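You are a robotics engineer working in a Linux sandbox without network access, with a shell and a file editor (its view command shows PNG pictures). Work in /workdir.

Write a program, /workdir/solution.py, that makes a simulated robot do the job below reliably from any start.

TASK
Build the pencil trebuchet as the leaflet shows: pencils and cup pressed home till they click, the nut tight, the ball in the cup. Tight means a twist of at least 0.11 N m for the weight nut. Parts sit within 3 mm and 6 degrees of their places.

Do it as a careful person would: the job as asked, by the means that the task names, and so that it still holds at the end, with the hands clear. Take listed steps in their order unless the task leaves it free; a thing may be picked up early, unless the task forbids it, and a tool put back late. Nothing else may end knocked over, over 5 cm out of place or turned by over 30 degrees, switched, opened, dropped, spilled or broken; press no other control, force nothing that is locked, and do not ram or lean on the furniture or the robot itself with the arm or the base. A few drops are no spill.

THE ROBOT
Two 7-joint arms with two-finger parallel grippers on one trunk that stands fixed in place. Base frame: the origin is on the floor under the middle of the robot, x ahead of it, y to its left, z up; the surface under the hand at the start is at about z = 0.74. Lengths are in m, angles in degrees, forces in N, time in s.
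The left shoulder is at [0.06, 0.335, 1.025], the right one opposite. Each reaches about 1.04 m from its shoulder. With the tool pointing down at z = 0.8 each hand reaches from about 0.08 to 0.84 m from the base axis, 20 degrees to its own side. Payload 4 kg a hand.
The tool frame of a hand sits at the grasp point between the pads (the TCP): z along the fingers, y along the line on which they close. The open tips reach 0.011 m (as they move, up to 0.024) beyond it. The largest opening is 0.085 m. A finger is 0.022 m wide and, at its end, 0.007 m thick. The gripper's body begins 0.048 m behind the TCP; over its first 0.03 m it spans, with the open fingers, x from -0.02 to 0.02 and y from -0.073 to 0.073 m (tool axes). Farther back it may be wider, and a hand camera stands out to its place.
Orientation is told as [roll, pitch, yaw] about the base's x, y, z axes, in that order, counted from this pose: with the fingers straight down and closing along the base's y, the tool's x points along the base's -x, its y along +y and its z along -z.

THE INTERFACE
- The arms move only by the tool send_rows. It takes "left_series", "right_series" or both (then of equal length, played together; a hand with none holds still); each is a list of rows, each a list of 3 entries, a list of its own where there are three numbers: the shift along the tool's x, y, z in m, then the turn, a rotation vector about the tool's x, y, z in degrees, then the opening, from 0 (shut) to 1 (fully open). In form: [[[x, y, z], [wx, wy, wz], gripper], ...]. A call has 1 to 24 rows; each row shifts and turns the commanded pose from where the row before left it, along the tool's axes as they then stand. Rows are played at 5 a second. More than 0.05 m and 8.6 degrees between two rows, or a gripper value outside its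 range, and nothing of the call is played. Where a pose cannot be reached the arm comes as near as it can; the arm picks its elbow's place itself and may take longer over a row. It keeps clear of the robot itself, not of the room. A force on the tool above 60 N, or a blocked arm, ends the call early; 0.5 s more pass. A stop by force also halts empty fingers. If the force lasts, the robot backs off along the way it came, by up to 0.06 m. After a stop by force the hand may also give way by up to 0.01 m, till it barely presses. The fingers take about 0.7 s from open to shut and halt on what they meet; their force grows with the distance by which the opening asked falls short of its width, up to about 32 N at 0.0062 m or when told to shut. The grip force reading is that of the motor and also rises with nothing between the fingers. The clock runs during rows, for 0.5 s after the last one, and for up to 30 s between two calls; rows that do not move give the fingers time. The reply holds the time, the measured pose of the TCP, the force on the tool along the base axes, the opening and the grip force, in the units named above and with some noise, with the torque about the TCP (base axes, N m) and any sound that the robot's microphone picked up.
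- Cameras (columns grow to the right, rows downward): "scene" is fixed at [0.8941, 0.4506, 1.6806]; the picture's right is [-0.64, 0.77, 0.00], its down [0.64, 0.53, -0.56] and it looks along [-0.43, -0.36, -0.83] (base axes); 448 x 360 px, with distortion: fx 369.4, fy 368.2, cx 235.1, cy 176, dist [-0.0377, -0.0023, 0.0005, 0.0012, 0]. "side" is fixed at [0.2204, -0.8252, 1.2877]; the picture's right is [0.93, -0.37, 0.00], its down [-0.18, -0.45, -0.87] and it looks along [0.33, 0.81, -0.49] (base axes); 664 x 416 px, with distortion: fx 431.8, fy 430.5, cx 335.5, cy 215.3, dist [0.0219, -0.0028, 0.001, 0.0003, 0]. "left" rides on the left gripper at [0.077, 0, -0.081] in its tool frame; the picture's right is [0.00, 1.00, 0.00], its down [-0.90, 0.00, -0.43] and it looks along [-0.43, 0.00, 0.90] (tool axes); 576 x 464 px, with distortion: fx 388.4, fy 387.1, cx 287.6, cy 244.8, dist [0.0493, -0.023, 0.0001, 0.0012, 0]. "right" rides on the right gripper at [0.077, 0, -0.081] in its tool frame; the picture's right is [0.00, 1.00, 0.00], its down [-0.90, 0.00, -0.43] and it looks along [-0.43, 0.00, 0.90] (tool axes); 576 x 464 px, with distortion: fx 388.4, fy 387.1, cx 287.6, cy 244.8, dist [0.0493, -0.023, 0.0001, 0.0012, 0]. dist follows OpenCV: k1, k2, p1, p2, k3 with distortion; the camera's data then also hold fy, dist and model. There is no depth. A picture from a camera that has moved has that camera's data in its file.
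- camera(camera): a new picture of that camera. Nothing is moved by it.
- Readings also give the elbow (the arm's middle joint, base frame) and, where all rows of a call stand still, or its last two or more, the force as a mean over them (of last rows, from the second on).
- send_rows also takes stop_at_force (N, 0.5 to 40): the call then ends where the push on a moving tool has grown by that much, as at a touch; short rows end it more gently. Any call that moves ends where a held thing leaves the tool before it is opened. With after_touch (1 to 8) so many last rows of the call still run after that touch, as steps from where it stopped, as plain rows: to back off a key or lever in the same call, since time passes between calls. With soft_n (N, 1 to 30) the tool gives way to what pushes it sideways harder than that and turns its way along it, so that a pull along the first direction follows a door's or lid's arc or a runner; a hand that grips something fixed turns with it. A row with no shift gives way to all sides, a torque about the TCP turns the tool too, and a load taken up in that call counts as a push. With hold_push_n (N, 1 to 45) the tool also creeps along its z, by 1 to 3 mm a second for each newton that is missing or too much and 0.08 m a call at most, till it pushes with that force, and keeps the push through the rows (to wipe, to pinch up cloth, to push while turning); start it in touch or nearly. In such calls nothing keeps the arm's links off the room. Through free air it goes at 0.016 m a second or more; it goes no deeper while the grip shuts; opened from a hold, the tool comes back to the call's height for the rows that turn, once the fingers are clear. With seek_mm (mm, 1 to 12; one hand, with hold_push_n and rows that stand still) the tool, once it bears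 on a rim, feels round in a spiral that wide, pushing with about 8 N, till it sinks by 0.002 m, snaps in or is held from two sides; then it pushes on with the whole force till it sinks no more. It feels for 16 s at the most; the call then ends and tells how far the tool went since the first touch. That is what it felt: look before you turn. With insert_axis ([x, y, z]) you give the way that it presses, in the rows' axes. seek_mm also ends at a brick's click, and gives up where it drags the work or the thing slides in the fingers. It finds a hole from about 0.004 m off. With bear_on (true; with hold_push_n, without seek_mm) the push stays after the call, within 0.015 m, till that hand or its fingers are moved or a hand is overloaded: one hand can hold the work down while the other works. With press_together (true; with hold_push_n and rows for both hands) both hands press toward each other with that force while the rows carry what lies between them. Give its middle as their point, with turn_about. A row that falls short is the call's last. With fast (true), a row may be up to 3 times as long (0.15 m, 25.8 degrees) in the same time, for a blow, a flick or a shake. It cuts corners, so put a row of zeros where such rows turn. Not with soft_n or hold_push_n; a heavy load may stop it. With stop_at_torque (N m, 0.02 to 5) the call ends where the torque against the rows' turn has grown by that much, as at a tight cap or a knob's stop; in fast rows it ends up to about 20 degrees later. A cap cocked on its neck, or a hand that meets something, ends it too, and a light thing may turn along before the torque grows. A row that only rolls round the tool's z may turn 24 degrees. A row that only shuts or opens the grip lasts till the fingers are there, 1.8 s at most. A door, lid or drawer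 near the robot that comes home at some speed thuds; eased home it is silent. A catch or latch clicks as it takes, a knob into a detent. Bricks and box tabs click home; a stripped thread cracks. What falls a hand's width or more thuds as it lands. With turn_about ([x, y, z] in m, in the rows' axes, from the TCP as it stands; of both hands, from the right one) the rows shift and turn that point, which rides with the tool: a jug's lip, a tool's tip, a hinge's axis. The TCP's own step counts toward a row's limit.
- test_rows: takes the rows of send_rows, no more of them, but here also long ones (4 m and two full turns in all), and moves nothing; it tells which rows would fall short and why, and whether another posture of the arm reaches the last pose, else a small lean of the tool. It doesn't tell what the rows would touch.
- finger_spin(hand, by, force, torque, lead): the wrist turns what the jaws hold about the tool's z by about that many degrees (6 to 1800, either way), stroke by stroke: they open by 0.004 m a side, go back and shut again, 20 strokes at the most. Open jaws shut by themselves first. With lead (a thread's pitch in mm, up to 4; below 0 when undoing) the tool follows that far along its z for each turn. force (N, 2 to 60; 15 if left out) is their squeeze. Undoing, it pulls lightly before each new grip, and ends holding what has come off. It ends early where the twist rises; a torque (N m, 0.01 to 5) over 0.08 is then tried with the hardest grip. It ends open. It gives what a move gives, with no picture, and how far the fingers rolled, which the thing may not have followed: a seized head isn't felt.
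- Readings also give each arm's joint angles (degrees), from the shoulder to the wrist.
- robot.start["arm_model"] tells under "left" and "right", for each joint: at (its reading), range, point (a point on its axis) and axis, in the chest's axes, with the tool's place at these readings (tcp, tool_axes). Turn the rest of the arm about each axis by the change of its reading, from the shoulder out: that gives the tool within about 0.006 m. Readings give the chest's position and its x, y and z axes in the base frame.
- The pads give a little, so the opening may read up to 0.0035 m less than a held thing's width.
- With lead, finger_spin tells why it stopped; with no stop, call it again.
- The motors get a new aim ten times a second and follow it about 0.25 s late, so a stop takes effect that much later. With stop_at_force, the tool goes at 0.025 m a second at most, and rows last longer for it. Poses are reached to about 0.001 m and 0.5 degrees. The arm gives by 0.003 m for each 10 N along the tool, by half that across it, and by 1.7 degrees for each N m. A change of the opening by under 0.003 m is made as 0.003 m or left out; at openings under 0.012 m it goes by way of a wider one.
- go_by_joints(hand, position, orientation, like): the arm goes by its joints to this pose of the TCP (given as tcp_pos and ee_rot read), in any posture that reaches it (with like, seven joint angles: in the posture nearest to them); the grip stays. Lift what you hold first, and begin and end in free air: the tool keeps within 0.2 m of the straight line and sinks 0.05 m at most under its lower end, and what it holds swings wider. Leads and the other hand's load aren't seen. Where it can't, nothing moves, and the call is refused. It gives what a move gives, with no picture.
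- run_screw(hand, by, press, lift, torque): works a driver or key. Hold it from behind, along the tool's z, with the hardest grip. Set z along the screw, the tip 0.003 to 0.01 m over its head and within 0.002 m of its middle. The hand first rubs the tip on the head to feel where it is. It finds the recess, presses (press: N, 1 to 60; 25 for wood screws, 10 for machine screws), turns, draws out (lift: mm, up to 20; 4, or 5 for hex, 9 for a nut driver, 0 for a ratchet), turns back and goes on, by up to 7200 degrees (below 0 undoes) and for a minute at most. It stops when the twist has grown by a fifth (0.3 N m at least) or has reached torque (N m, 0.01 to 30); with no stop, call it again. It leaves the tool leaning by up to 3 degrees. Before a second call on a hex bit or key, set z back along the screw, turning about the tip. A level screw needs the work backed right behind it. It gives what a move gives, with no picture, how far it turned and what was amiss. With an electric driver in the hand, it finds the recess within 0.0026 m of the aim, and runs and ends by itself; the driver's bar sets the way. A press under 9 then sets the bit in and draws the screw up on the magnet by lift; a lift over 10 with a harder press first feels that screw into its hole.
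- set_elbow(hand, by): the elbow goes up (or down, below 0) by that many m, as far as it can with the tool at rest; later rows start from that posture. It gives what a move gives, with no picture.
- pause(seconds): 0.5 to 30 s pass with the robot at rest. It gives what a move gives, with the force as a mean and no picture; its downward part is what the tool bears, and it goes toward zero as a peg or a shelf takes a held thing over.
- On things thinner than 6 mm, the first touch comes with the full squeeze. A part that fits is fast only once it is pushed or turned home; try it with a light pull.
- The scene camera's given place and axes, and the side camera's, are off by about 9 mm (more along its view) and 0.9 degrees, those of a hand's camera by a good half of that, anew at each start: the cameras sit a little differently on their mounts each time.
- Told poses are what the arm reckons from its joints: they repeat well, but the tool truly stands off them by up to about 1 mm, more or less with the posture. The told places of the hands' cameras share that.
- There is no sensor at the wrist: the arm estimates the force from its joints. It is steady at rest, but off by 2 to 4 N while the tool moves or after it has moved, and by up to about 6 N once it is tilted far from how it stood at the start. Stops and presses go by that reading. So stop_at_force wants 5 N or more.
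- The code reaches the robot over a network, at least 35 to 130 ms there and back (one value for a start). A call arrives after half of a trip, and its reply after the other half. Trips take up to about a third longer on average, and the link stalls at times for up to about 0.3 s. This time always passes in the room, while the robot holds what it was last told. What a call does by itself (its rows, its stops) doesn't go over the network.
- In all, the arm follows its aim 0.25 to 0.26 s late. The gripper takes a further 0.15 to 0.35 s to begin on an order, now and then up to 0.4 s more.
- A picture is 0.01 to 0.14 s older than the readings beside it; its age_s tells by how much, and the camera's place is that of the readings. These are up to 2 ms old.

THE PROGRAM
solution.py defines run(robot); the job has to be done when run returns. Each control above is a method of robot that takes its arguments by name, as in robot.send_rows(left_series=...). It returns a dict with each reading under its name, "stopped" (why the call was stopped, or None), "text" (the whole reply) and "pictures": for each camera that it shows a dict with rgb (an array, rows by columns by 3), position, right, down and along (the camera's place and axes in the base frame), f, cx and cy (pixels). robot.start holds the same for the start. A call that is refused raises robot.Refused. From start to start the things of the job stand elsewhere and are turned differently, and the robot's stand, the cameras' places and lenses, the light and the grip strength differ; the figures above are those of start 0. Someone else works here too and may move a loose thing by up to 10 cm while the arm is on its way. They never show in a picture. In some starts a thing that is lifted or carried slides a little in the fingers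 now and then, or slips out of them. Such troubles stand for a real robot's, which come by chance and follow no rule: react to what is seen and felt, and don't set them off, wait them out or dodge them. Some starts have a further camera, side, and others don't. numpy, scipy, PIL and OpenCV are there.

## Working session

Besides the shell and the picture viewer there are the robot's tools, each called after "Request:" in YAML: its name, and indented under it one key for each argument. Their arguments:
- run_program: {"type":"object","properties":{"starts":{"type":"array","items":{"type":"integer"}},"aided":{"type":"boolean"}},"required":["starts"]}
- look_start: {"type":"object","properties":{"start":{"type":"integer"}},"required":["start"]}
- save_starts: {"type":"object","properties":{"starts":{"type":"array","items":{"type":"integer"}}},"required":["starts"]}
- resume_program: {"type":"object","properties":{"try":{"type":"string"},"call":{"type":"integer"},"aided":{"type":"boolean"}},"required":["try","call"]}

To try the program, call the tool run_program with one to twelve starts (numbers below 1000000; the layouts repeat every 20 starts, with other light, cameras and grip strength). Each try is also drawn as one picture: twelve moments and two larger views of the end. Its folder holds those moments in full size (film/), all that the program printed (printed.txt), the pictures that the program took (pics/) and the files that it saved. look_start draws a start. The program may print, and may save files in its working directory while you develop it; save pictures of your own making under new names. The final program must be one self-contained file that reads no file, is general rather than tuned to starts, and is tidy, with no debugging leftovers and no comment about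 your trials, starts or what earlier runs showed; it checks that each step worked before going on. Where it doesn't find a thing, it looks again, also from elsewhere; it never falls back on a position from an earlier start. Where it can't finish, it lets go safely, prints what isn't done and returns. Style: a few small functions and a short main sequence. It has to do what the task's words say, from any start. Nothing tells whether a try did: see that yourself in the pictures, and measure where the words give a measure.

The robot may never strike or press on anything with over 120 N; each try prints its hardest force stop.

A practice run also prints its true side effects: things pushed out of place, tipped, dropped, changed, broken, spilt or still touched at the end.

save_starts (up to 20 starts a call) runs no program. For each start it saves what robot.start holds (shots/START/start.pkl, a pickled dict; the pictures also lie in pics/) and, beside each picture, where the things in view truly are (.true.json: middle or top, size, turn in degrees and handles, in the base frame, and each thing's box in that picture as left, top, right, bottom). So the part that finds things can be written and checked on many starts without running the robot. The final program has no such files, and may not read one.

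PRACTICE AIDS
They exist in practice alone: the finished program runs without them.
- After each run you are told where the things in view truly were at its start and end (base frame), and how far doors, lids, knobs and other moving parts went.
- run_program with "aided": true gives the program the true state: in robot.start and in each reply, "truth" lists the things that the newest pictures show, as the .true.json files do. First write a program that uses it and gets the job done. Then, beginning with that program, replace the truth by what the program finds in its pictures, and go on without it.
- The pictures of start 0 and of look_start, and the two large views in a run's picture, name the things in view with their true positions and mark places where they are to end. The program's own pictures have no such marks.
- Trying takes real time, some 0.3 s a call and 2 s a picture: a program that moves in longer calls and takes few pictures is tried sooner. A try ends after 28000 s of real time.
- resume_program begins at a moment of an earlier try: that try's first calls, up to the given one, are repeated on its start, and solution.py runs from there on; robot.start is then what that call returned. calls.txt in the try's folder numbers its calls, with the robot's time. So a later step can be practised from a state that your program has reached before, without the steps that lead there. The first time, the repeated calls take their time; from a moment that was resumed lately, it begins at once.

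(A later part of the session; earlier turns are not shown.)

View /tmp/m.png

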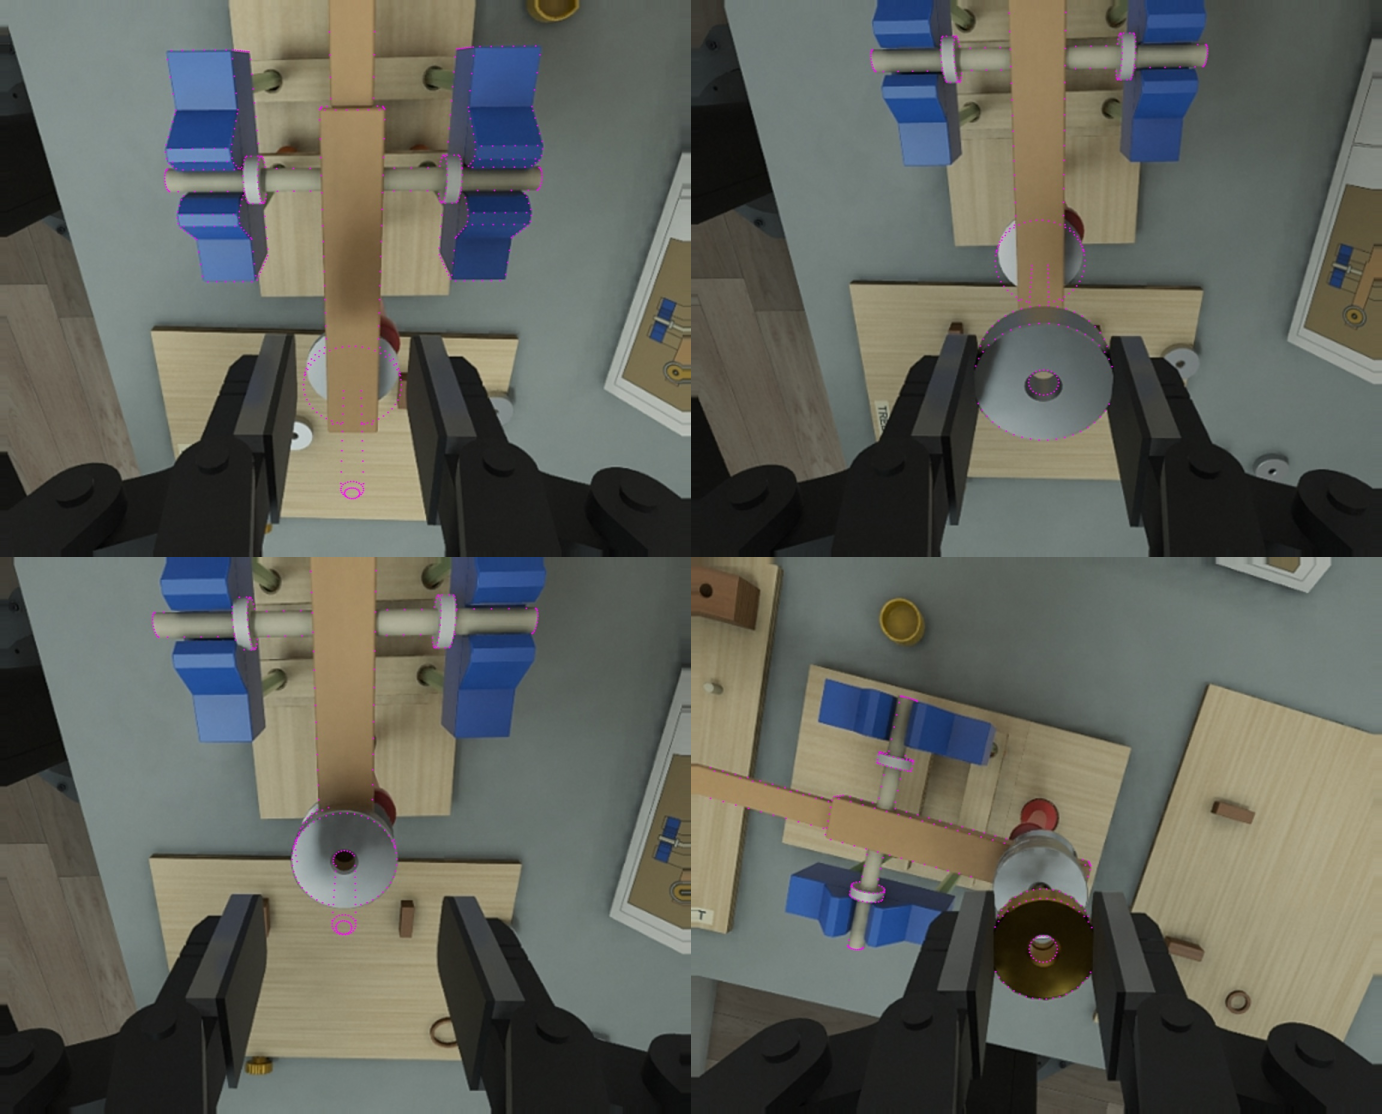

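```bash
cd /workdir; wc -l src/*.py; cat src/a_geom.py src/b_parts.py
```

```text
  178 src/a_geom.py
   80 src/b_parts.py
  187 src/c_vision.py
  141 src/d_find.py
  238 src/e_hand.py
  209 src/f_cell.py
  213 src/g_carry.py
  321 src/h_job.py
 1567 total
"""Builds the pencil trebuchet with two arms and their hand cameras.

Every part is a small solid model. Its pose comes from fitting the model's edges to pictures, and the
same models make the height map on which grasps and paths are planned. Lengths are in mm, angles in degrees.
"""
from collections import namedtuple
from contextlib import suppress
from functools import lru_cache, partial
from itertools import product

import cv2
import numpy as np
from scipy.optimize import least_squares
from scipy.spatial.transform import Rotation

X, Y, Z = np.eye(3)
SAME = np.eye(4)
TABLE = 740.0


class Trouble(Exception):
    """A step did not go as planned."""
    tries = 1


class Bump(Trouble):
    """An arm ran into something, which may have moved the work."""
    tries = 3


class Missing(Trouble):
    """A search of the whole table was in vain."""
    tries = 4


# ---------------------------------------------------------------- poses

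def unit(v):
    return v / (np.linalg.norm(v, axis=-1, keepdims=True) + 1e-12)


def shift(p):
    T = np.tile(SAME, np.shape(p)[:-1] + (1, 1))
    T[..., :3, 3] = p
    return T


def at(x=0.0, y=0.0, z=0.0):
    return shift([x, y, z])


def turn(axis, angle=1.0):
    v = np.multiply.outer(np.asarray(angle, float), axis)
    T = shift(0 * v)
    T[..., :3, :3] = Rotation.from_rotvec(v.reshape(-1, 3), degrees=True).as_matrix().reshape(v.shape + (3,))
    return T


def nudge(v):
    T = shift(v[:3])
    T[:3, :3] = cv2.Rodrigues(np.radians(v[3:6]))[0]
    return T


def inv(T):
    return np.linalg.inv(T)


def apply(T, points):
    return points @ np.swapaxes(T[..., :3, :3], -1, -2) + (T[..., None, :3, 3] if T.ndim > 2 else T[:3, 3])


def rotvec(T):
    return Rotation.from_matrix(T[..., :3, :3]).as_rotvec(degrees=True)


def angle(a, b):
    return np.degrees(np.arccos(np.clip(np.sum(a * b, -1), -1, 1)))


def apart(A, B):
    return np.linalg.norm(A[..., :3, 3] - B[..., :3, 3], axis=-1)


def combine(*families):
    """Every product of one pose from each family."""
    poses = SAME[None]
    for family in families:
        poses = (poses[:, None] @ np.reshape(family, (-1, 4, 4))).reshape(-1, 4, 4)
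    return poses


# ---------------------------------------------------------------- solid models

class Solid:
    """A convex body: an anticlockwise outline, scaled at a row of heights."""

    def __init__(self, outline, profile, T=SAME):
        outline = np.array(outline, float)
        V = np.array([apply(T, np.c_[outline * k, np.full(len(outline), z)]) for k, z in profile])
        W = np.roll(V, -1, 1)
        side = unit(np.cross(W[:-1] - V[:-1], V[1:] - V[:-1]))
        cap = np.broadcast_to(T[:3, 2], side[:1].shape)
        N = np.concatenate([-cap, side, cap])
        planes = np.dstack([N, -np.sum(N * np.concatenate([V[:1], V]), 2)])
        self.planes = np.vstack([planes[0, :1], *planes[1:-1], planes[-1, :1]])
        self.corners = V.reshape(-1, 3)
        a, b = np.vstack([*V, *V[:-1]]), np.vstack([*W, *V[1:]])
        n1, n2 = np.vstack([*N[:-1], *np.roll(side, 1, 1)]), np.vstack([*N[1:], *side])
        count = np.ceil(np.linalg.norm(b - a, axis=1) ** 0.75 / 1.6).astype(int)
        i = np.repeat(np.arange(len(a)), count)
        t = np.concatenate([(np.arange(c) + 0.5) / c for c in count])[:, None]
        self.edges = np.stack([a[i] + t * (b - a)[i], unit(b - a)[i], n1[i], n2[i]], 1)

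    def depth(self, points):
        return points @ self.planes[:, :3].T + self.planes[:, 3]


def circle(n=24):
    a = np.arange(n) * 2 * np.pi / n
    return np.c_[np.cos(a), np.sin(a)]


def lathe(*profile, T=SAME):
    return Solid(circle() * 1.006, profile, T)


def rod(r, z0, z1, T=SAME):
    return lathe((r, z0), (r, z1), T=T)


def prism(outline, z0, z1, T=SAME):
    return Solid(outline, [(1, z0), (1, z1)], T)


def box(x0, x1, y0, y1, z0, z1, T=SAME):
    return prism([(x0, y0), (x1, y0), (x1, y1), (x0, y1)], z0, z1, T)


def rim(r, T):
    """The edge of a hole in a face that looks along z."""
    c = np.c_[circle(), np.zeros(24)]
    up = np.tile(T[:3, 2], (24, 1))
    return np.stack([apply(T, c * r), np.cross(up, c @ T[:3, :3].T), up, 0 * up], 1)


class Shape:
    """Solids and hole rims. Each edge sample holds its place, its direction and the normals of its two faces."""

    def __init__(self, solids, rims=()):
        self.solids = solids
        bare = []
        for solid in solids:
            edges = solid.edges
            for other in solids:
                if other is not solid:
                    edges = edges[other.depth(edges[:, 0]).max(1) > 0.01]
            bare.append(edges)
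        self.edges = np.concatenate(bare + list(rims))
        self.points = self.edges[:, 0]
        self.middle = (self.points.min(0) + self.points.max(0)) / 2
        self.radius = np.linalg.norm(self.points - self.middle, axis=1).max()

    def hides(self, points, eye, grow=-0.15):
        hidden = np.zeros(len(points), bool)
        for solid in self.solids:
            a, b = solid.depth(points) - grow, solid.depth(eye) - grow
            t = a / (a - b + 1e-12)
            hidden |= ~((a > 0) & (b > 0)).any(1) & (np.where(a > 0, t, 0).max(1) < np.where(b > 0, t, 1).min(1))
        return hidden

    def contour(self, eye):
        """The edge samples that show from the eye."""
        P, _, n1, n2 = self.edges.transpose(1, 0, 2)
        f1, f2 = np.sum(n1 * (eye - P), 1) > 0, np.sum(n2 * (eye - P), 1) > 0
        edges = self.edges[(f1 != f2) | (f1 & (np.sum(n1 * n2, 1) < 0.88))]
        sunk = ~edges[:, 3].any(1)
        return edges[~self.hides(edges[:, 0] + 3 * unit(eye - edges[:, 0]) * sunk[:, None], eye)]


# ---------------------------------------------------------------- the things of the job

HOLES = np.array([[24.0 * i, 42 * j, 0] for i in (-1, 1) for j in (-1, 1)])
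SOCKET, STUD, PEG = at(70), at(70), at(-149)
ACROSS = turn(X, 90)
RACK = [at(115, y) for y in (-78, -26, 26, 78)]
PEAK = [(4, 25.4), (19.6, 25.4), (11, 38.5), (7.5, 38.5), (4, 31.6)]

FLIP, HALF, SIDES, ROUND = turn(X, [0, 180]), turn(Z, [0, 180]), turn(Y, [90, -90]), turn(Z, np.arange(0, 360, 15))

SHAPES = {
    'base': Shape([box(-125, 125, -70, 70, -20.3, 0)], [rim(4.2, shift(h - Z)) for h in HOLES] + [rim(14.6, SOCKET)]),
    'left tray': Shape([box(-150, 150, -110, 110, -9, 0), box(100, 130, -100, 100, 0, 26)]
                       + [rod(3.4, 0, 11.4, at(-65) @ slot) for slot in RACK]
                       + [box(-84.5, 6, y - 4, y + 4, 0, 8.4) for y in (5, 55)]),
    'right tray': Shape([box(-150, 150, -110, 110, -9, 0), box(55, 65, 43, 75, 0, 11), box(-65, -55, 43, 75, 0, 15),
                         rod(10.5, 0, 4, at(-95, -5)), rod(17.3, 0, 4.3, at(110, -70))]),
    'leaflet': Shape([box(0, 297, -210, 210, -2, 0, at(z=5) @ turn(Y, -60))]),
    'pencil': Shape([rod(3.55, 0, 156.3), rod(3.7, 156.3, 167.2), rod(3.3, 167.2, 174.2)]),
    'eraser': Shape([rod(3.3, 167.2, 174.2)]),
    'grip': Shape([rod(7.9, -17, 17)], [rim(4.5, side @ at(z=17)) for side in FLIP]),
    'brace': Shape([box(-55, 55, -10, 10, -5.5, 5.5)], [rim(4.4, side @ at(x, 0, 4.4)) for side in FLIP for x in (-42, 42)]),
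    'block': Shape([box(-35, 35, -9, 9, 0, 25.4)] + [prism(PEAK, -9, 9, side @ ACROSS) for side in HALF],
                   [rim(5.7, at(x) @ FLIP[1]) for x in (-24, 24)]),
    'prop': Shape([lathe((13.8, 0), (13.8, 10), (7.6, 14.2)), rod(5.6, 14.2, 157), lathe((6.1, 157), (8.8, 163), (8.8, 171))]),
    'arm': Shape([box(-20, 89.8, -8.8, 8.8, -5.8, 5.8), box(-157.4, -20, -5.8, 5.8, -2.6, 2.6), rod(3.3, -55, 55, ACROSS),
                  rod(6.9, 26.9, 31.1, ACROSS), rod(6.9, -31.1, -26.9, ACROSS),
                  rod(17, 5.8, 9.3, STUD), lathe((3, 9.3), (3, 52.7), (2, 53.9), T=STUD), rod(2.8, 2.6, 7.7, PEG)]),
    'weight': Shape([rod(16.7, -4.5, 4.5)], [rim(3.6, side @ at(z=3.4)) for side in FLIP]),
    'nut': Shape([rod(6.8, 0, 5), rod(12.9, 5, 13.7)], [rim(3.4, at(z=13.2)), rim(3.4, FLIP[1])]),
    'cup': Shape([rod(7, 0, 6.8), rod(14.9, 6.8, 20.1)], [rim(13.4, at(z=20.1))]),
    'ball': Shape([lathe(*[(11 * np.cos(a), 11 * np.sin(a)) for a in np.radians(np.arange(-80, 81, 20))])]),
}

# Ranges of hue and of saturation (%), once the picture is balanced on the base's wood.
COLOURS = {'pencil': (70, 165, 25, 100), 'grip': (18, 35, 58, 100), 'brace': (38, 56, 14, 36), 'block': (200, 235, 35, 100),
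           'prop': (-10, 20, 35, 100), 'arm': (33, 43, 26, 45), 'weight': (-60, 300, 0, 18), 'nut': (43, 64, 32, 100),
           'cup': (43, 62, 40, 100), 'ball': (34, 45, 39, 60), 'eraser': (-30, 15, 25, 100)}


def lying(axis, tilts, step, span=360):
    return combine(turn(Z, np.arange(0, span, step)), turn(axis, tilts))


# The ways in which a loose part may rest.
LEANING = lying(X, [25, 48, 64, 78, 102, 116, 132, 155], 8)
RESTS = {'pencil': np.r_[lying(X, [90], 4), LEANING], 'prop': np.r_[FLIP, lying(X, [88], 4), LEANING], 'arm': lying(X, [0, -20, 20], 4),
         'brace': lying(X, [0, -30, 30, 90], 6, 180), 'ball': SAME[None],
         'block': np.r_[lying(X, range(-180, 180, 30), 10, 180), lying(Y, [90], 15)],
         **dict.fromkeys(['grip', 'weight'], np.r_[[SAME], lying(X, range(18, 91, 18), 20)]),
         **dict.fromkeys(['nut', 'cup'], np.r_[FLIP, lying(X, [25, 50, 70, 90, 110, 130, 155], 20)])}

COUNTS = {'pencil': 4, 'prop': 1, 'arm': 1, 'brace': 2, 'grip': 4, 'block': 2, 'nut': 1, 'cup': 1, 'weight': 3, 'ball': 1}

# The turns that leave a part the same.
SYMMETRY = {'pencil': ROUND, 'grip': combine(ROUND, FLIP), 'brace': combine(HALF, FLIP), 'block': HALF, 'prop': ROUND,
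            'arm': SAME[None], 'weight': combine(ROUND, FLIP), 'nut': ROUND, 'cup': ROUND, 'ball': ROUND}

# Where the pads may meet a part (they close along y), its width there, and how far the tips may reach past that point.
HOLDS = {'pencil': [(at(z=155), 7.2, [13, 5, 2.5, 0.5])],
         'grip': [(at(z=8), 15.8, [5, 1.5]), (SAME, 15.8, [10, 6])], 'brace': [(SAME, 20, [6, 3])],
         'block': [(at(z=14), 18, [9, 4, 0]), (at(z=13) @ turn(Z, 90), 70, [9, 5, 2])], 'prop': [(at(z=167), 17.6, [16, 7, 4])],
         'arm': [(at(x) @ side, 17.6, [6, 3]) for x in (22, 36) for side in HALF], 'weight': [(SAME, 33.4, [3.3, 1.5, 0, -1.5])],
         'nut': [(at(z=9.5), 26, [5, 2.5, 0.5])], 'cup': [(at(z=13.5), 29.8, [6, 2])], 'ball': [(SAME, 22, [4])]}

# Holds that only serve to move a part that has fallen over.
SIDE_HOLDS = {'pencil': [(at(0, y, z) @ side, 7.2, [2.5, 0.5]) for y in (0, -3.5, 3.5) for z in (87, 50, 125, 10) for side in SIDES],
              'prop': [(at(z=z) @ side, 11.2, [6, 3]) for z in (70, 35, 110) for side in SIDES],
              'brace': [(at(x), 20, [4.5, 2]) for x in (-28, 44)], 'grip': [(ACROSS, 34, [5, 1, -2.5])]}


class Thing:
    def __init__(self, kind, pose, shape=None, sure=True):
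        self.kind, self.pose, self.origin, self.shape, self.sure = kind, pose, pose, shape or SHAPES[kind], sure

    @property
    def middle(self):
        return apply(self.pose, self.shape.middle)
```

```bash
cd /workdir; cat src/c_vision.py src/d_find.py
```

```text
# ---------------------------------------------------------------- seeing

LENS = turn(Y, -25.4) @ turn(Z, 90)
MOUNT = at(77, 0, -81) @ LENS


def unseen(covers, points, eye):
    """Which of the points are hidden from the eye by these things."""
    return np.any([thing.shape.hides(apply(inv(thing.pose), points), apply(inv(thing.pose), eye), 0.6) for thing in covers], 0)


class View:
    """One picture of a hand camera, with its lens distortion taken out."""

    def __init__(self, picture, hand):
        self.f, self.centre = np.array([picture['f'], picture['fy']]), np.array([picture['cx'], picture['cy']])
        K = np.array([[self.f[0], 0, self.centre[0]], [0, self.f[1], self.centre[1]], [0, 0, 1]])
        self.size = np.array(picture['rgb'].shape[1::-1])
        maps = cv2.initUndistortRectifyMap(K, np.array(picture['dist'], float), None, K, tuple(self.size), cv2.CV_32F)
        self.rgb = cv2.remap(np.array(picture['rgb'], np.uint8), *maps, cv2.INTER_CUBIC, borderMode=cv2.BORDER_REPLICATE)
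        self.hand, self.tool = hand, hand.pose
        self.fingers, self.covers = Thing('hand', hand.pose, fingers(hand.width)), []

    @property
    def pose(self):
        return self.tool @ self.hand.mount

    def pixels(self, seen):
        return seen[..., :2] / np.maximum(seen[..., 2:], 1.0) * self.f + self.centre

    def project(self, points):
        return self.pixels(apply(inv(self.pose), points))

    def on_level(self, uv, z):
        T = self.pose
        rays = np.c_[(uv - self.centre) / self.f, np.ones(len(uv))] @ T[:3, :3].T
        return T[:3, 3] + rays * ((z - T[2, 3]) / rays[:, 2])[:, None]

    def shows(self, points):
        """Which of these points lie in the picture, with no finger or other cover before them."""
        uv = self.project(points)
        shown = ((uv > 9) & (uv < self.size - 10)).all(1)
        shown[shown] = ~unseen([self.fingers] + self.covers, points[shown], self.pose[:3, 3])
        return shown

    def outline(self, shape, T):
        """The edge points that a shape would show, their pixels and their normals in the picture."""
        edges = shape.contour((inv(T) @ self.pose)[:3, 3])
        edges = edges[self.shows(apply(T, edges[:, 0]))]
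        uv = self.project(apply(T, edges[:, 0]))
        along = unit(self.project(apply(T, edges[:, 0] + 0.1 * edges[:, 1])) - uv)
        return edges[:, 0], uv, along[:, ::-1] * [1, -1]

    def match(self, shape, T, reach):
        """Looks across the outline for the picture's edges: points, found pixels, normals and weights."""
        points, uv, normals = self.outline(shape, T)
        if not len(points):
            return points, uv, normals, np.zeros(0)
        steps = np.arange(-reach - 2, reach + 2.1, 0.5)
        along = normals[:, None, ::-1] * [1, -1]
        line, image = uv[:, None] + steps[:, None] * normals[:, None], self.rgb.astype(np.float32)
        colour = sum(cv2.remap(image, (line + k * along).astype(np.float32), None, cv2.INTER_CUBIC) for k in (-1, 0, 1))
        colour = cv2.GaussianBlur(colour / 3, (7, 1), 1.3)
        slope = np.linalg.norm(colour[:, 2:] - colour[:, :-2], axis=2)
        before, here, after, steps = slope[:, :-2], slope[:, 1:-1], slope[:, 2:], steps[2:-2]
        peak = (here >= before) & (here > after)
        best = np.arange(len(uv)), np.argmax(peak * np.sqrt(here) * np.exp(-0.5 * (steps / reach) ** 2), 1)
        a, b, c = before[best], here[best], after[best]
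        offset = steps[best[1]] + 0.25 * np.clip((a - c) / (a - 2 * b + c - 1e-6), -1, 1)
        return points, uv + offset[:, None] * normals, normals, np.clip((b - 2) / 8, 0, 1) * peak[best]

    def coloured(self, kind):
        hue, saturation, value = cv2.split(cv2.cvtColor((self.rgb * self.hand.balance).astype(np.float32), cv2.COLOR_RGB2HSV))
        h0, h1, s0, s1 = COLOURS[kind]
        return ((hue - h0) % 360 <= h1 - h0) & (saturation >= s0 / 100) & (saturation <= s1 / 100) & (value > 30)

    def colour_share(self, kind, T, which=slice(2)):
        """Which share of the inside of some of a part's solids has its colour in the picture."""
        points = apply(T, np.vstack([s.corners * k + s.corners.mean(0) * (1 - k) for s in SHAPES[kind].solids[which] for k in (0.4, 0.75)]))
        u, v = self.project(points[self.shows(points)]).round().astype(int).T
        return self.coloured(kind)[v, u].sum() / (len(u) + 1)

    @lru_cache(6)
    def grain(self, blur):
        """The picture's edges as complex numbers of twice their direction, so that their sign drops out."""
        image = cv2.GaussianBlur(self.rgb.astype(np.float32), (0, 0), 0.6 + 0.3 * blur)
        g = cv2.Sobel(image, -1, 1, 0, scale=1 / 8) + 1j * cv2.Sobel(image, -1, 0, 1, scale=1 / 8)
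        g = (g * g).sum(2)
        g = np.pad(g / (np.abs(g) + 25), 1)
        return cv2.GaussianBlur(g.real, (0, 0), 0.7 * blur) + 1j * cv2.GaussianBlur(g.imag, (0, 0), 0.7 * blur)

    def scan(self, blur, shape, T, offsets, count=60):
        """How well the outline meets the picture's edges when the shape is shifted by each offset."""
        edges = shape.contour((inv(T) @ self.pose)[:3, 3])
        edges = edges[np.linspace(0, len(edges) - 1, count).astype(int)]
        M = inv(self.pose)
        seen = apply(M @ T, edges[:, 0])
        along = unit(self.pixels(apply(M @ T, edges[:, 0] + edges[:, 1])) - self.pixels(seen)) @ [1, -1j]
        uv = self.pixels(seen.astype(np.float32) + (offsets @ M[:3, :3].T).astype(np.float32)[:, None])
        u, v = np.clip(uv + 1.5, 0, self.size + 1).astype(int).transpose(2, 0, 1)
        return -(self.grain(blur)[v, u] @ along ** 2).real / count


def grid(half_x, half_y, step):
    x, y = np.meshgrid(np.arange(-half_x, half_x + 0.1, step), np.arange(-half_y, half_y + 0.1, step))
    return np.c_[x.ravel(), y.ravel(), np.zeros(x.size)]


def fit(model, spread, reaches=(6, 4, 3, 2, 2)):
    """Finds the values x, within about their spread, for which model(x), a list of (view, shape, pose),
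    lies on the pictures' edges. Also tells which share of the outlines then meets an edge."""
    spread = np.array(spread, float)
    x, eye = np.zeros(len(spread)), np.eye(len(spread))
    for reach in reaches:
        matches = [view.match(shape, T, reach) for view, shape, T in model(x * spread)]
        weights = np.concatenate([m[3] for m in matches])

        def misfit(values):
            return np.concatenate([np.sum((view.project(apply(T, points)) - uv) * normals, 1)
                                   for (view, _, T), (points, uv, normals, _) in zip(model(values * spread), matches)])

        r = misfit(x)
        J = np.stack([(misfit(x + 1e-4 * e) - r) / 1e-4 for e in eye], 1)
        step = 0 * x
        for _ in range(6):
            w = 0.25 * weights / (1 + ((r + J @ step) / (0.3 * reach)) ** 2)
            step = -np.linalg.solve(J.T * w @ J + eye, J.T * w @ r + x)
        x += step
    return x * spread, np.sum(weights * np.exp(-(r + J @ step) ** 2)) / (len(r) + 5)


def refine(views, shape, T, spread, reaches=(6, 4, 3, 2, 2)):
    """A better pose for a shape, with its spread given along and about the base axes, and the fit's merit."""
    def moved(x):
        return shift(T[:3, 3]) @ nudge(x) @ shift(-T[:3, 3]) @ T

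    x, merit = fit(lambda x: [(view, shape, moved(x)) for view in views], spread, reaches)
    return moved(x), merit


def locate(view, things, spread, search=6, axes=SAME):
    """The small move that puts these things onto the picture, and its merit. The spread holds along the given axes."""
    pivot = shift(np.mean([thing.middle for thing in things], 0) - axes[:3, 3]) @ axes
    offsets = grid(search, search, max(0.5, search / 16)) @ axes[:3, :3].T
    scores = sum(view.scan(1, thing.shape, thing.pose, offsets) for thing in things) / len(things)
    start = shift(offsets[np.argmax(scores - 0.05 * (np.linalg.norm(offsets, axis=1) / search) ** 2)]) @ pivot

    def move(x):
        return start @ nudge(x) @ inv(pivot)

    x, merit = fit(lambda x: [(view, thing.shape, move(x) @ thing.pose) for thing in things], spread, (4, 3, 2, 2))
    return move(x), merit


def follow(view, part, tool):
    """Like locate, for a part that may have slid down between the fingers and swung about their pads.
    A pencil's outline hardly tells how far it has slid, but its eraser's colour does."""
    pads, found = tool @ at(z=tip(view.hand.width) - 12), []
    for drop, swing in product(range(0, 13, 2), range(-14, 15, 2)):
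        start = at(z=-drop) @ pads @ turn(Y, swing) @ inv(pads)
        move, merit = locate(view, [Thing(part.kind, start @ part.pose)], [0.3, 0.4, 1.5, 0.7, 3, 0.7], 1, tool)
        off = apply(move @ start, part.middle) - apply(at(z=drop) @ start, part.middle)
        doubt = 0.06 * np.linalg.norm(off[:2]) + 0.04 * (abs(off[2]) > 1.5) + 0.1 * bool(swing) + drop / 250
        bonus = 0.2 * view.colour_share('eraser', move @ start @ part.pose) if part.kind == 'pencil' else 0
        found.append((merit + bonus - doubt, move @ start, merit))
    return max(found, key=lambda f: f[0])[1:]


def dark_spots(view):
    grey = cv2.GaussianBlur(view.rgb.astype(np.float32).sum(2), (0, 0), 0.8)
    around = cv2.morphologyEx(grey, cv2.MORPH_CLOSE, np.ones((31, 31), np.uint8))
    _, _, stats, centres = cv2.connectedComponentsWithStats((grey < 0.6 * around).astype(np.uint8))
    w, h, area = stats[:, 2:].T
    return centres[(area > 12) & (area < 700) & (area > 0.55 * w * h) & (w < 2 * h) & (h < 2 * w)]


def tip(width):
    """How far the finger tips reach beyond the TCP."""
    return np.sqrt(57.15 ** 2 - (width / 2 - 5.5) ** 2) - 32.55


def fingers(width):
    w, t = width / 2, tip(width)
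    parts = [(-11, 11, w, w + 7.5, t - 38, t), (-11, 11, w + 7, w + 14, t - 60, t - 5), (-17, 17, w + 2, 75, -70, t - 38)]
    return Shape([box(*part, side) for part in parts for side in turn(Z, [0, 180])])


def find_base(view):
    """The base's pose from its four dark holes, or None."""
    spots = view.on_level(dark_spots(view), TABLE + 22)
    gaps = np.linalg.norm(spots[:, None] - spots, axis=2)
    best = (0.3, None)
    for a, b in zip(*np.nonzero(abs(gaps - 48) < 4)):
        T = shift(spots[a]) @ turn(Z, np.degrees(np.arctan2(*(spots[b] - spots[a])[1::-1]))) @ shift(-HOLES[0])
        if np.linalg.norm(apply(T, HOLES)[:, None] - spots, axis=2).min(1).max() < 7:
            T, merit = refine([view], SHAPES['base'], T, [4, 4, 8, 0.7, 0.7, 3], (4, 3, 2))
            socket = refine([view], Shape([], [rim(14.6, SOCKET)]), T, [1, 1, 1, 0.1, 0.1, 0.1], (3, 2))[1]
            best = max(best, (min(merit, socket), T), key=lambda found: found[0])
    return best[1]


def calibrate(hand, views, base):
    """Sets the hand's camera mount from views of the base's holes, and returns the base's pose."""
    sightings, expected = [], sum(view.shows(apply(base, HOLES)).sum() for view in views)
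    for view in views:
        spots = dark_spots(view)
        gaps = np.linalg.norm(apply(base, HOLES)[:, None] - view.on_level(spots, base[2, 3]), axis=2)
        if len(spots):
            sightings += [(view, HOLES[i] - Z, spots[gap.argmin()]) for i, gap in enumerate(gaps) if gap.min() < 22]

    def level(x):
        return flat(base) @ nudge(np.r_[x[6:9], 0, 0, x[9]])

    def misfit(x):
        hand.mount = MOUNT @ nudge(x[:6])
        return np.concatenate([x[:6] / [20, 20, 20, 1.5, 1.5, 1.5]] + [view.project(apply(level(x), hole)) - uv for view, hole, uv in sightings])

    x = least_squares(misfit, np.zeros(10), loss='soft_l1', f_scale=0.5).x
    met = np.linalg.norm(misfit(x)[6:].reshape(-1, 2), axis=1) < 2
    if met.sum() < max(18, 0.8 * expected, len(met) - 3):
        hand.mount = MOUNT
        raise Trouble("the views of the base's holes do not agree")
    wood = apply(base, grid(100, 60, 10))
    pixels = [view.rgb[v, u] for view in views for u, v in view.project(wood[view.shows(wood)]).astype(int)]
    hand.balance = np.array([210, 200, 165]) / np.median(pixels, 0)
    return level(x)


def flat(T):
    """The pose, set level."""
    return shift(T[:3, 3]) @ turn(Z, np.degrees(np.arctan2(T[1, 0], T[0, 0])))


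def find_fixture(views, shape, guess, reach):
    """Searches round a guess for a large thing that stands level."""
    middle = apply(guess, shape.middle * [1, 1, 0])
    views = sorted(views, key=lambda view: np.linalg.norm(view.project(middle) - view.centre))[:4]
    offsets, poses = grid(reach, reach, 5), guess @ turn(Z, np.arange(-30, 31, 2))
    scores = sum(np.array([view.scan(3, shape, T, offsets) for T in poses]) for view in views)
    i, j = np.unravel_index(scores.argmax(), scores.shape)
    return refine(views, shape, shift(offsets[j]) @ poses[i], [4, 4, 0.1, 0.1, 0.1, 2], (8, 5, 3, 2))


class Heights:
    """The top of whatever stands on the table, on a 1 mm grid, widened by several margins."""
    CORNER, SIZE = np.array([100, -720]), (900, 1500)

    def __init__(self, things, wall):
        top = np.full(self.SIZE, TABLE, np.float32)
        top[:, int(wall - self.CORNER[1]):] = 2000
        for thing in things:
            for solid in thing.shape.solids:
                corners = apply(thing.pose, solid.corners)[:, :2] - self.CORNER
                (i0, j0), (i1, j1) = np.clip([corners.min(0), corners.max(0) + 2], 0, self.SIZE).astype(int)
                x, y = np.ogrid[i0:i1, j0:j1]
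                a, b, c, d = (solid.planes @ inv(thing.pose)).T[:, :, None, None]
                z = -(a * (x + self.CORNER[0]) + b * (y + self.CORNER[1]) + d - 0.4) / np.where(abs(c) < 1e-6, 1e-6, c)
                high, low = np.where(c > -1e-6, z, 9e3).min(0), np.where(c > -1e-6, 0, z).max(0)
                top[i0:i1, j0:j1] = np.maximum(top[i0:i1, j0:j1], np.where(low <= high, high - 0.4, 0))
        self.maps = {0: top}

    def under(self, points, margin=0):
        if margin not in self.maps:
            diamond = cv2.dilate(self.maps[0], cv2.getStructuringElement(cv2.MORPH_CROSS, (3, 3)), iterations=margin // 2)
            self.maps[margin] = cv2.dilate(diamond, None, iterations=margin - margin // 2)
        i, j = (np.clip(points[..., k] - self.CORNER[k] + 0.5, 0, self.SIZE[k] - 1).astype(int) for k in (0, 1))
        return self.maps[margin][i, j]

    def gap(self, points, margin):
        """The least height of the points over the map."""
        return (points[..., 2] - self.under(points, margin)).min(-1)


def clues(view, kind):
    """Pixels at which a part of this kind may be."""
    mask = view.coloured(kind).astype(np.uint8)
    if kind in ('weight', 'brace'):
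        spots = dark_spots(view)
        u, v = spots.astype(int).T
        return spots[cv2.blur(255 * mask, (21, 21))[v, u] > 110]
    mask = cv2.morphologyEx(mask, cv2.MORPH_OPEN, np.ones((3, 3), np.uint8))
    _, _, stats, centres = cv2.connectedComponentsWithStats(mask)
    area = stats[1:, 4] * ((view.pose[2, 3] - TABLE) / view.f[0]) ** 2
    return centres[1:][(area > 100) & (area < 5000)]


def resting_poses(views, kind, spot, ground, count):
    """The few poses in which a part that rests near the spot would best explain the pictures."""
    shape, found = SHAPES[kind], []
    offsets = grid(6 + shape.radius / 2.5, 6 + shape.radius / 2.5, 1.5 + shape.radius / 80)
    blurs = [1.5 if np.linalg.norm(view.pose[:3, 3] - spot) > 300 else 3 for view in views]
    for rest in RESTS[kind]:
        T = shift(spot) @ rest @ shift(-shape.middle)
        offsets[:, 2] -= ground.gap(apply(T, shape.points[::3]) + offsets[:, None], 0)
        scores = sum(view.scan(blur, shape, T, offsets) for view, blur in zip(views, blurs))
        found.append((scores.max() + 0.04 * len(views) * (rest[2, 2] > 0.99), shift(offsets[scores.argmax()]) @ T))
    return [T for _, T in sorted(found, key=lambda f: -f[0])[:count]]


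def recognise(views, kind, poses):
    """The best fit that comes of these poses, and its merit. Colour counts too: it tells a pencil's ends apart,
    and a dark hole tells the nut from the cup."""
    shape = SHAPES[kind]
    T, merit = max((refine(views, shape, T, [3, 3, 4, 9, 9, 6], (6, 4, 3, 2, 2)) for T in poses), key=lambda f: f[1])
    if kind == 'pencil':
        T = min(T, T @ at(z=174.2) @ FLIP[1], key=lambda T: sum(view.colour_share(kind, T, slice(1, 3)) for view in views))
    T, merit = refine(views, shape, T, [3, 3, 4, 9, 9, 6], (3, 2, 2))
    if kind in ('nut', 'cup'):
        middle = apply(T, shape.middle)
        pierced = any((np.linalg.norm(view.on_level(dark_spots(view), middle[2] + 6) - middle, axis=1) < 9).any() for view in views)
        merit *= 1.15 if pierced == (kind == 'nut') else 0.7 if abs(T[2, 2]) > 0.5 else 1
    return T, merit * min(1, 1.8 * max(view.colour_share(kind, T) for view in views))


def settled(views, shape, T, ground):
    """Pictures tell height and slope poorly, so a part that nearly rests on the ground is taken to do so."""
    middle, points, rest = shift(apply(T, shape.middle)), shape.points[::len(shape.points) // 300 + 1], T
    for tilts in (grid(8, 8, 1), grid(1, 1, 0.2)):
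        poses = middle @ turn(tilts) @ inv(middle) @ rest
        gaps = ground.gap(apply(poses, points), 0)
        best = np.argmax(gaps - 0.01 * np.linalg.norm(tilts, axis=1))
        rest = poses[best]
    rest = at(z=-gaps[best]) @ rest
    if abs(apply(rest, points) - apply(T, points)).max() > 1.5 + shape.radius / 18:
        return T
    return refine(views, shape, rest, [2, 2, 0.1, 0.1, 0.1, 3], (6, 4, 3, 2))[0]
```

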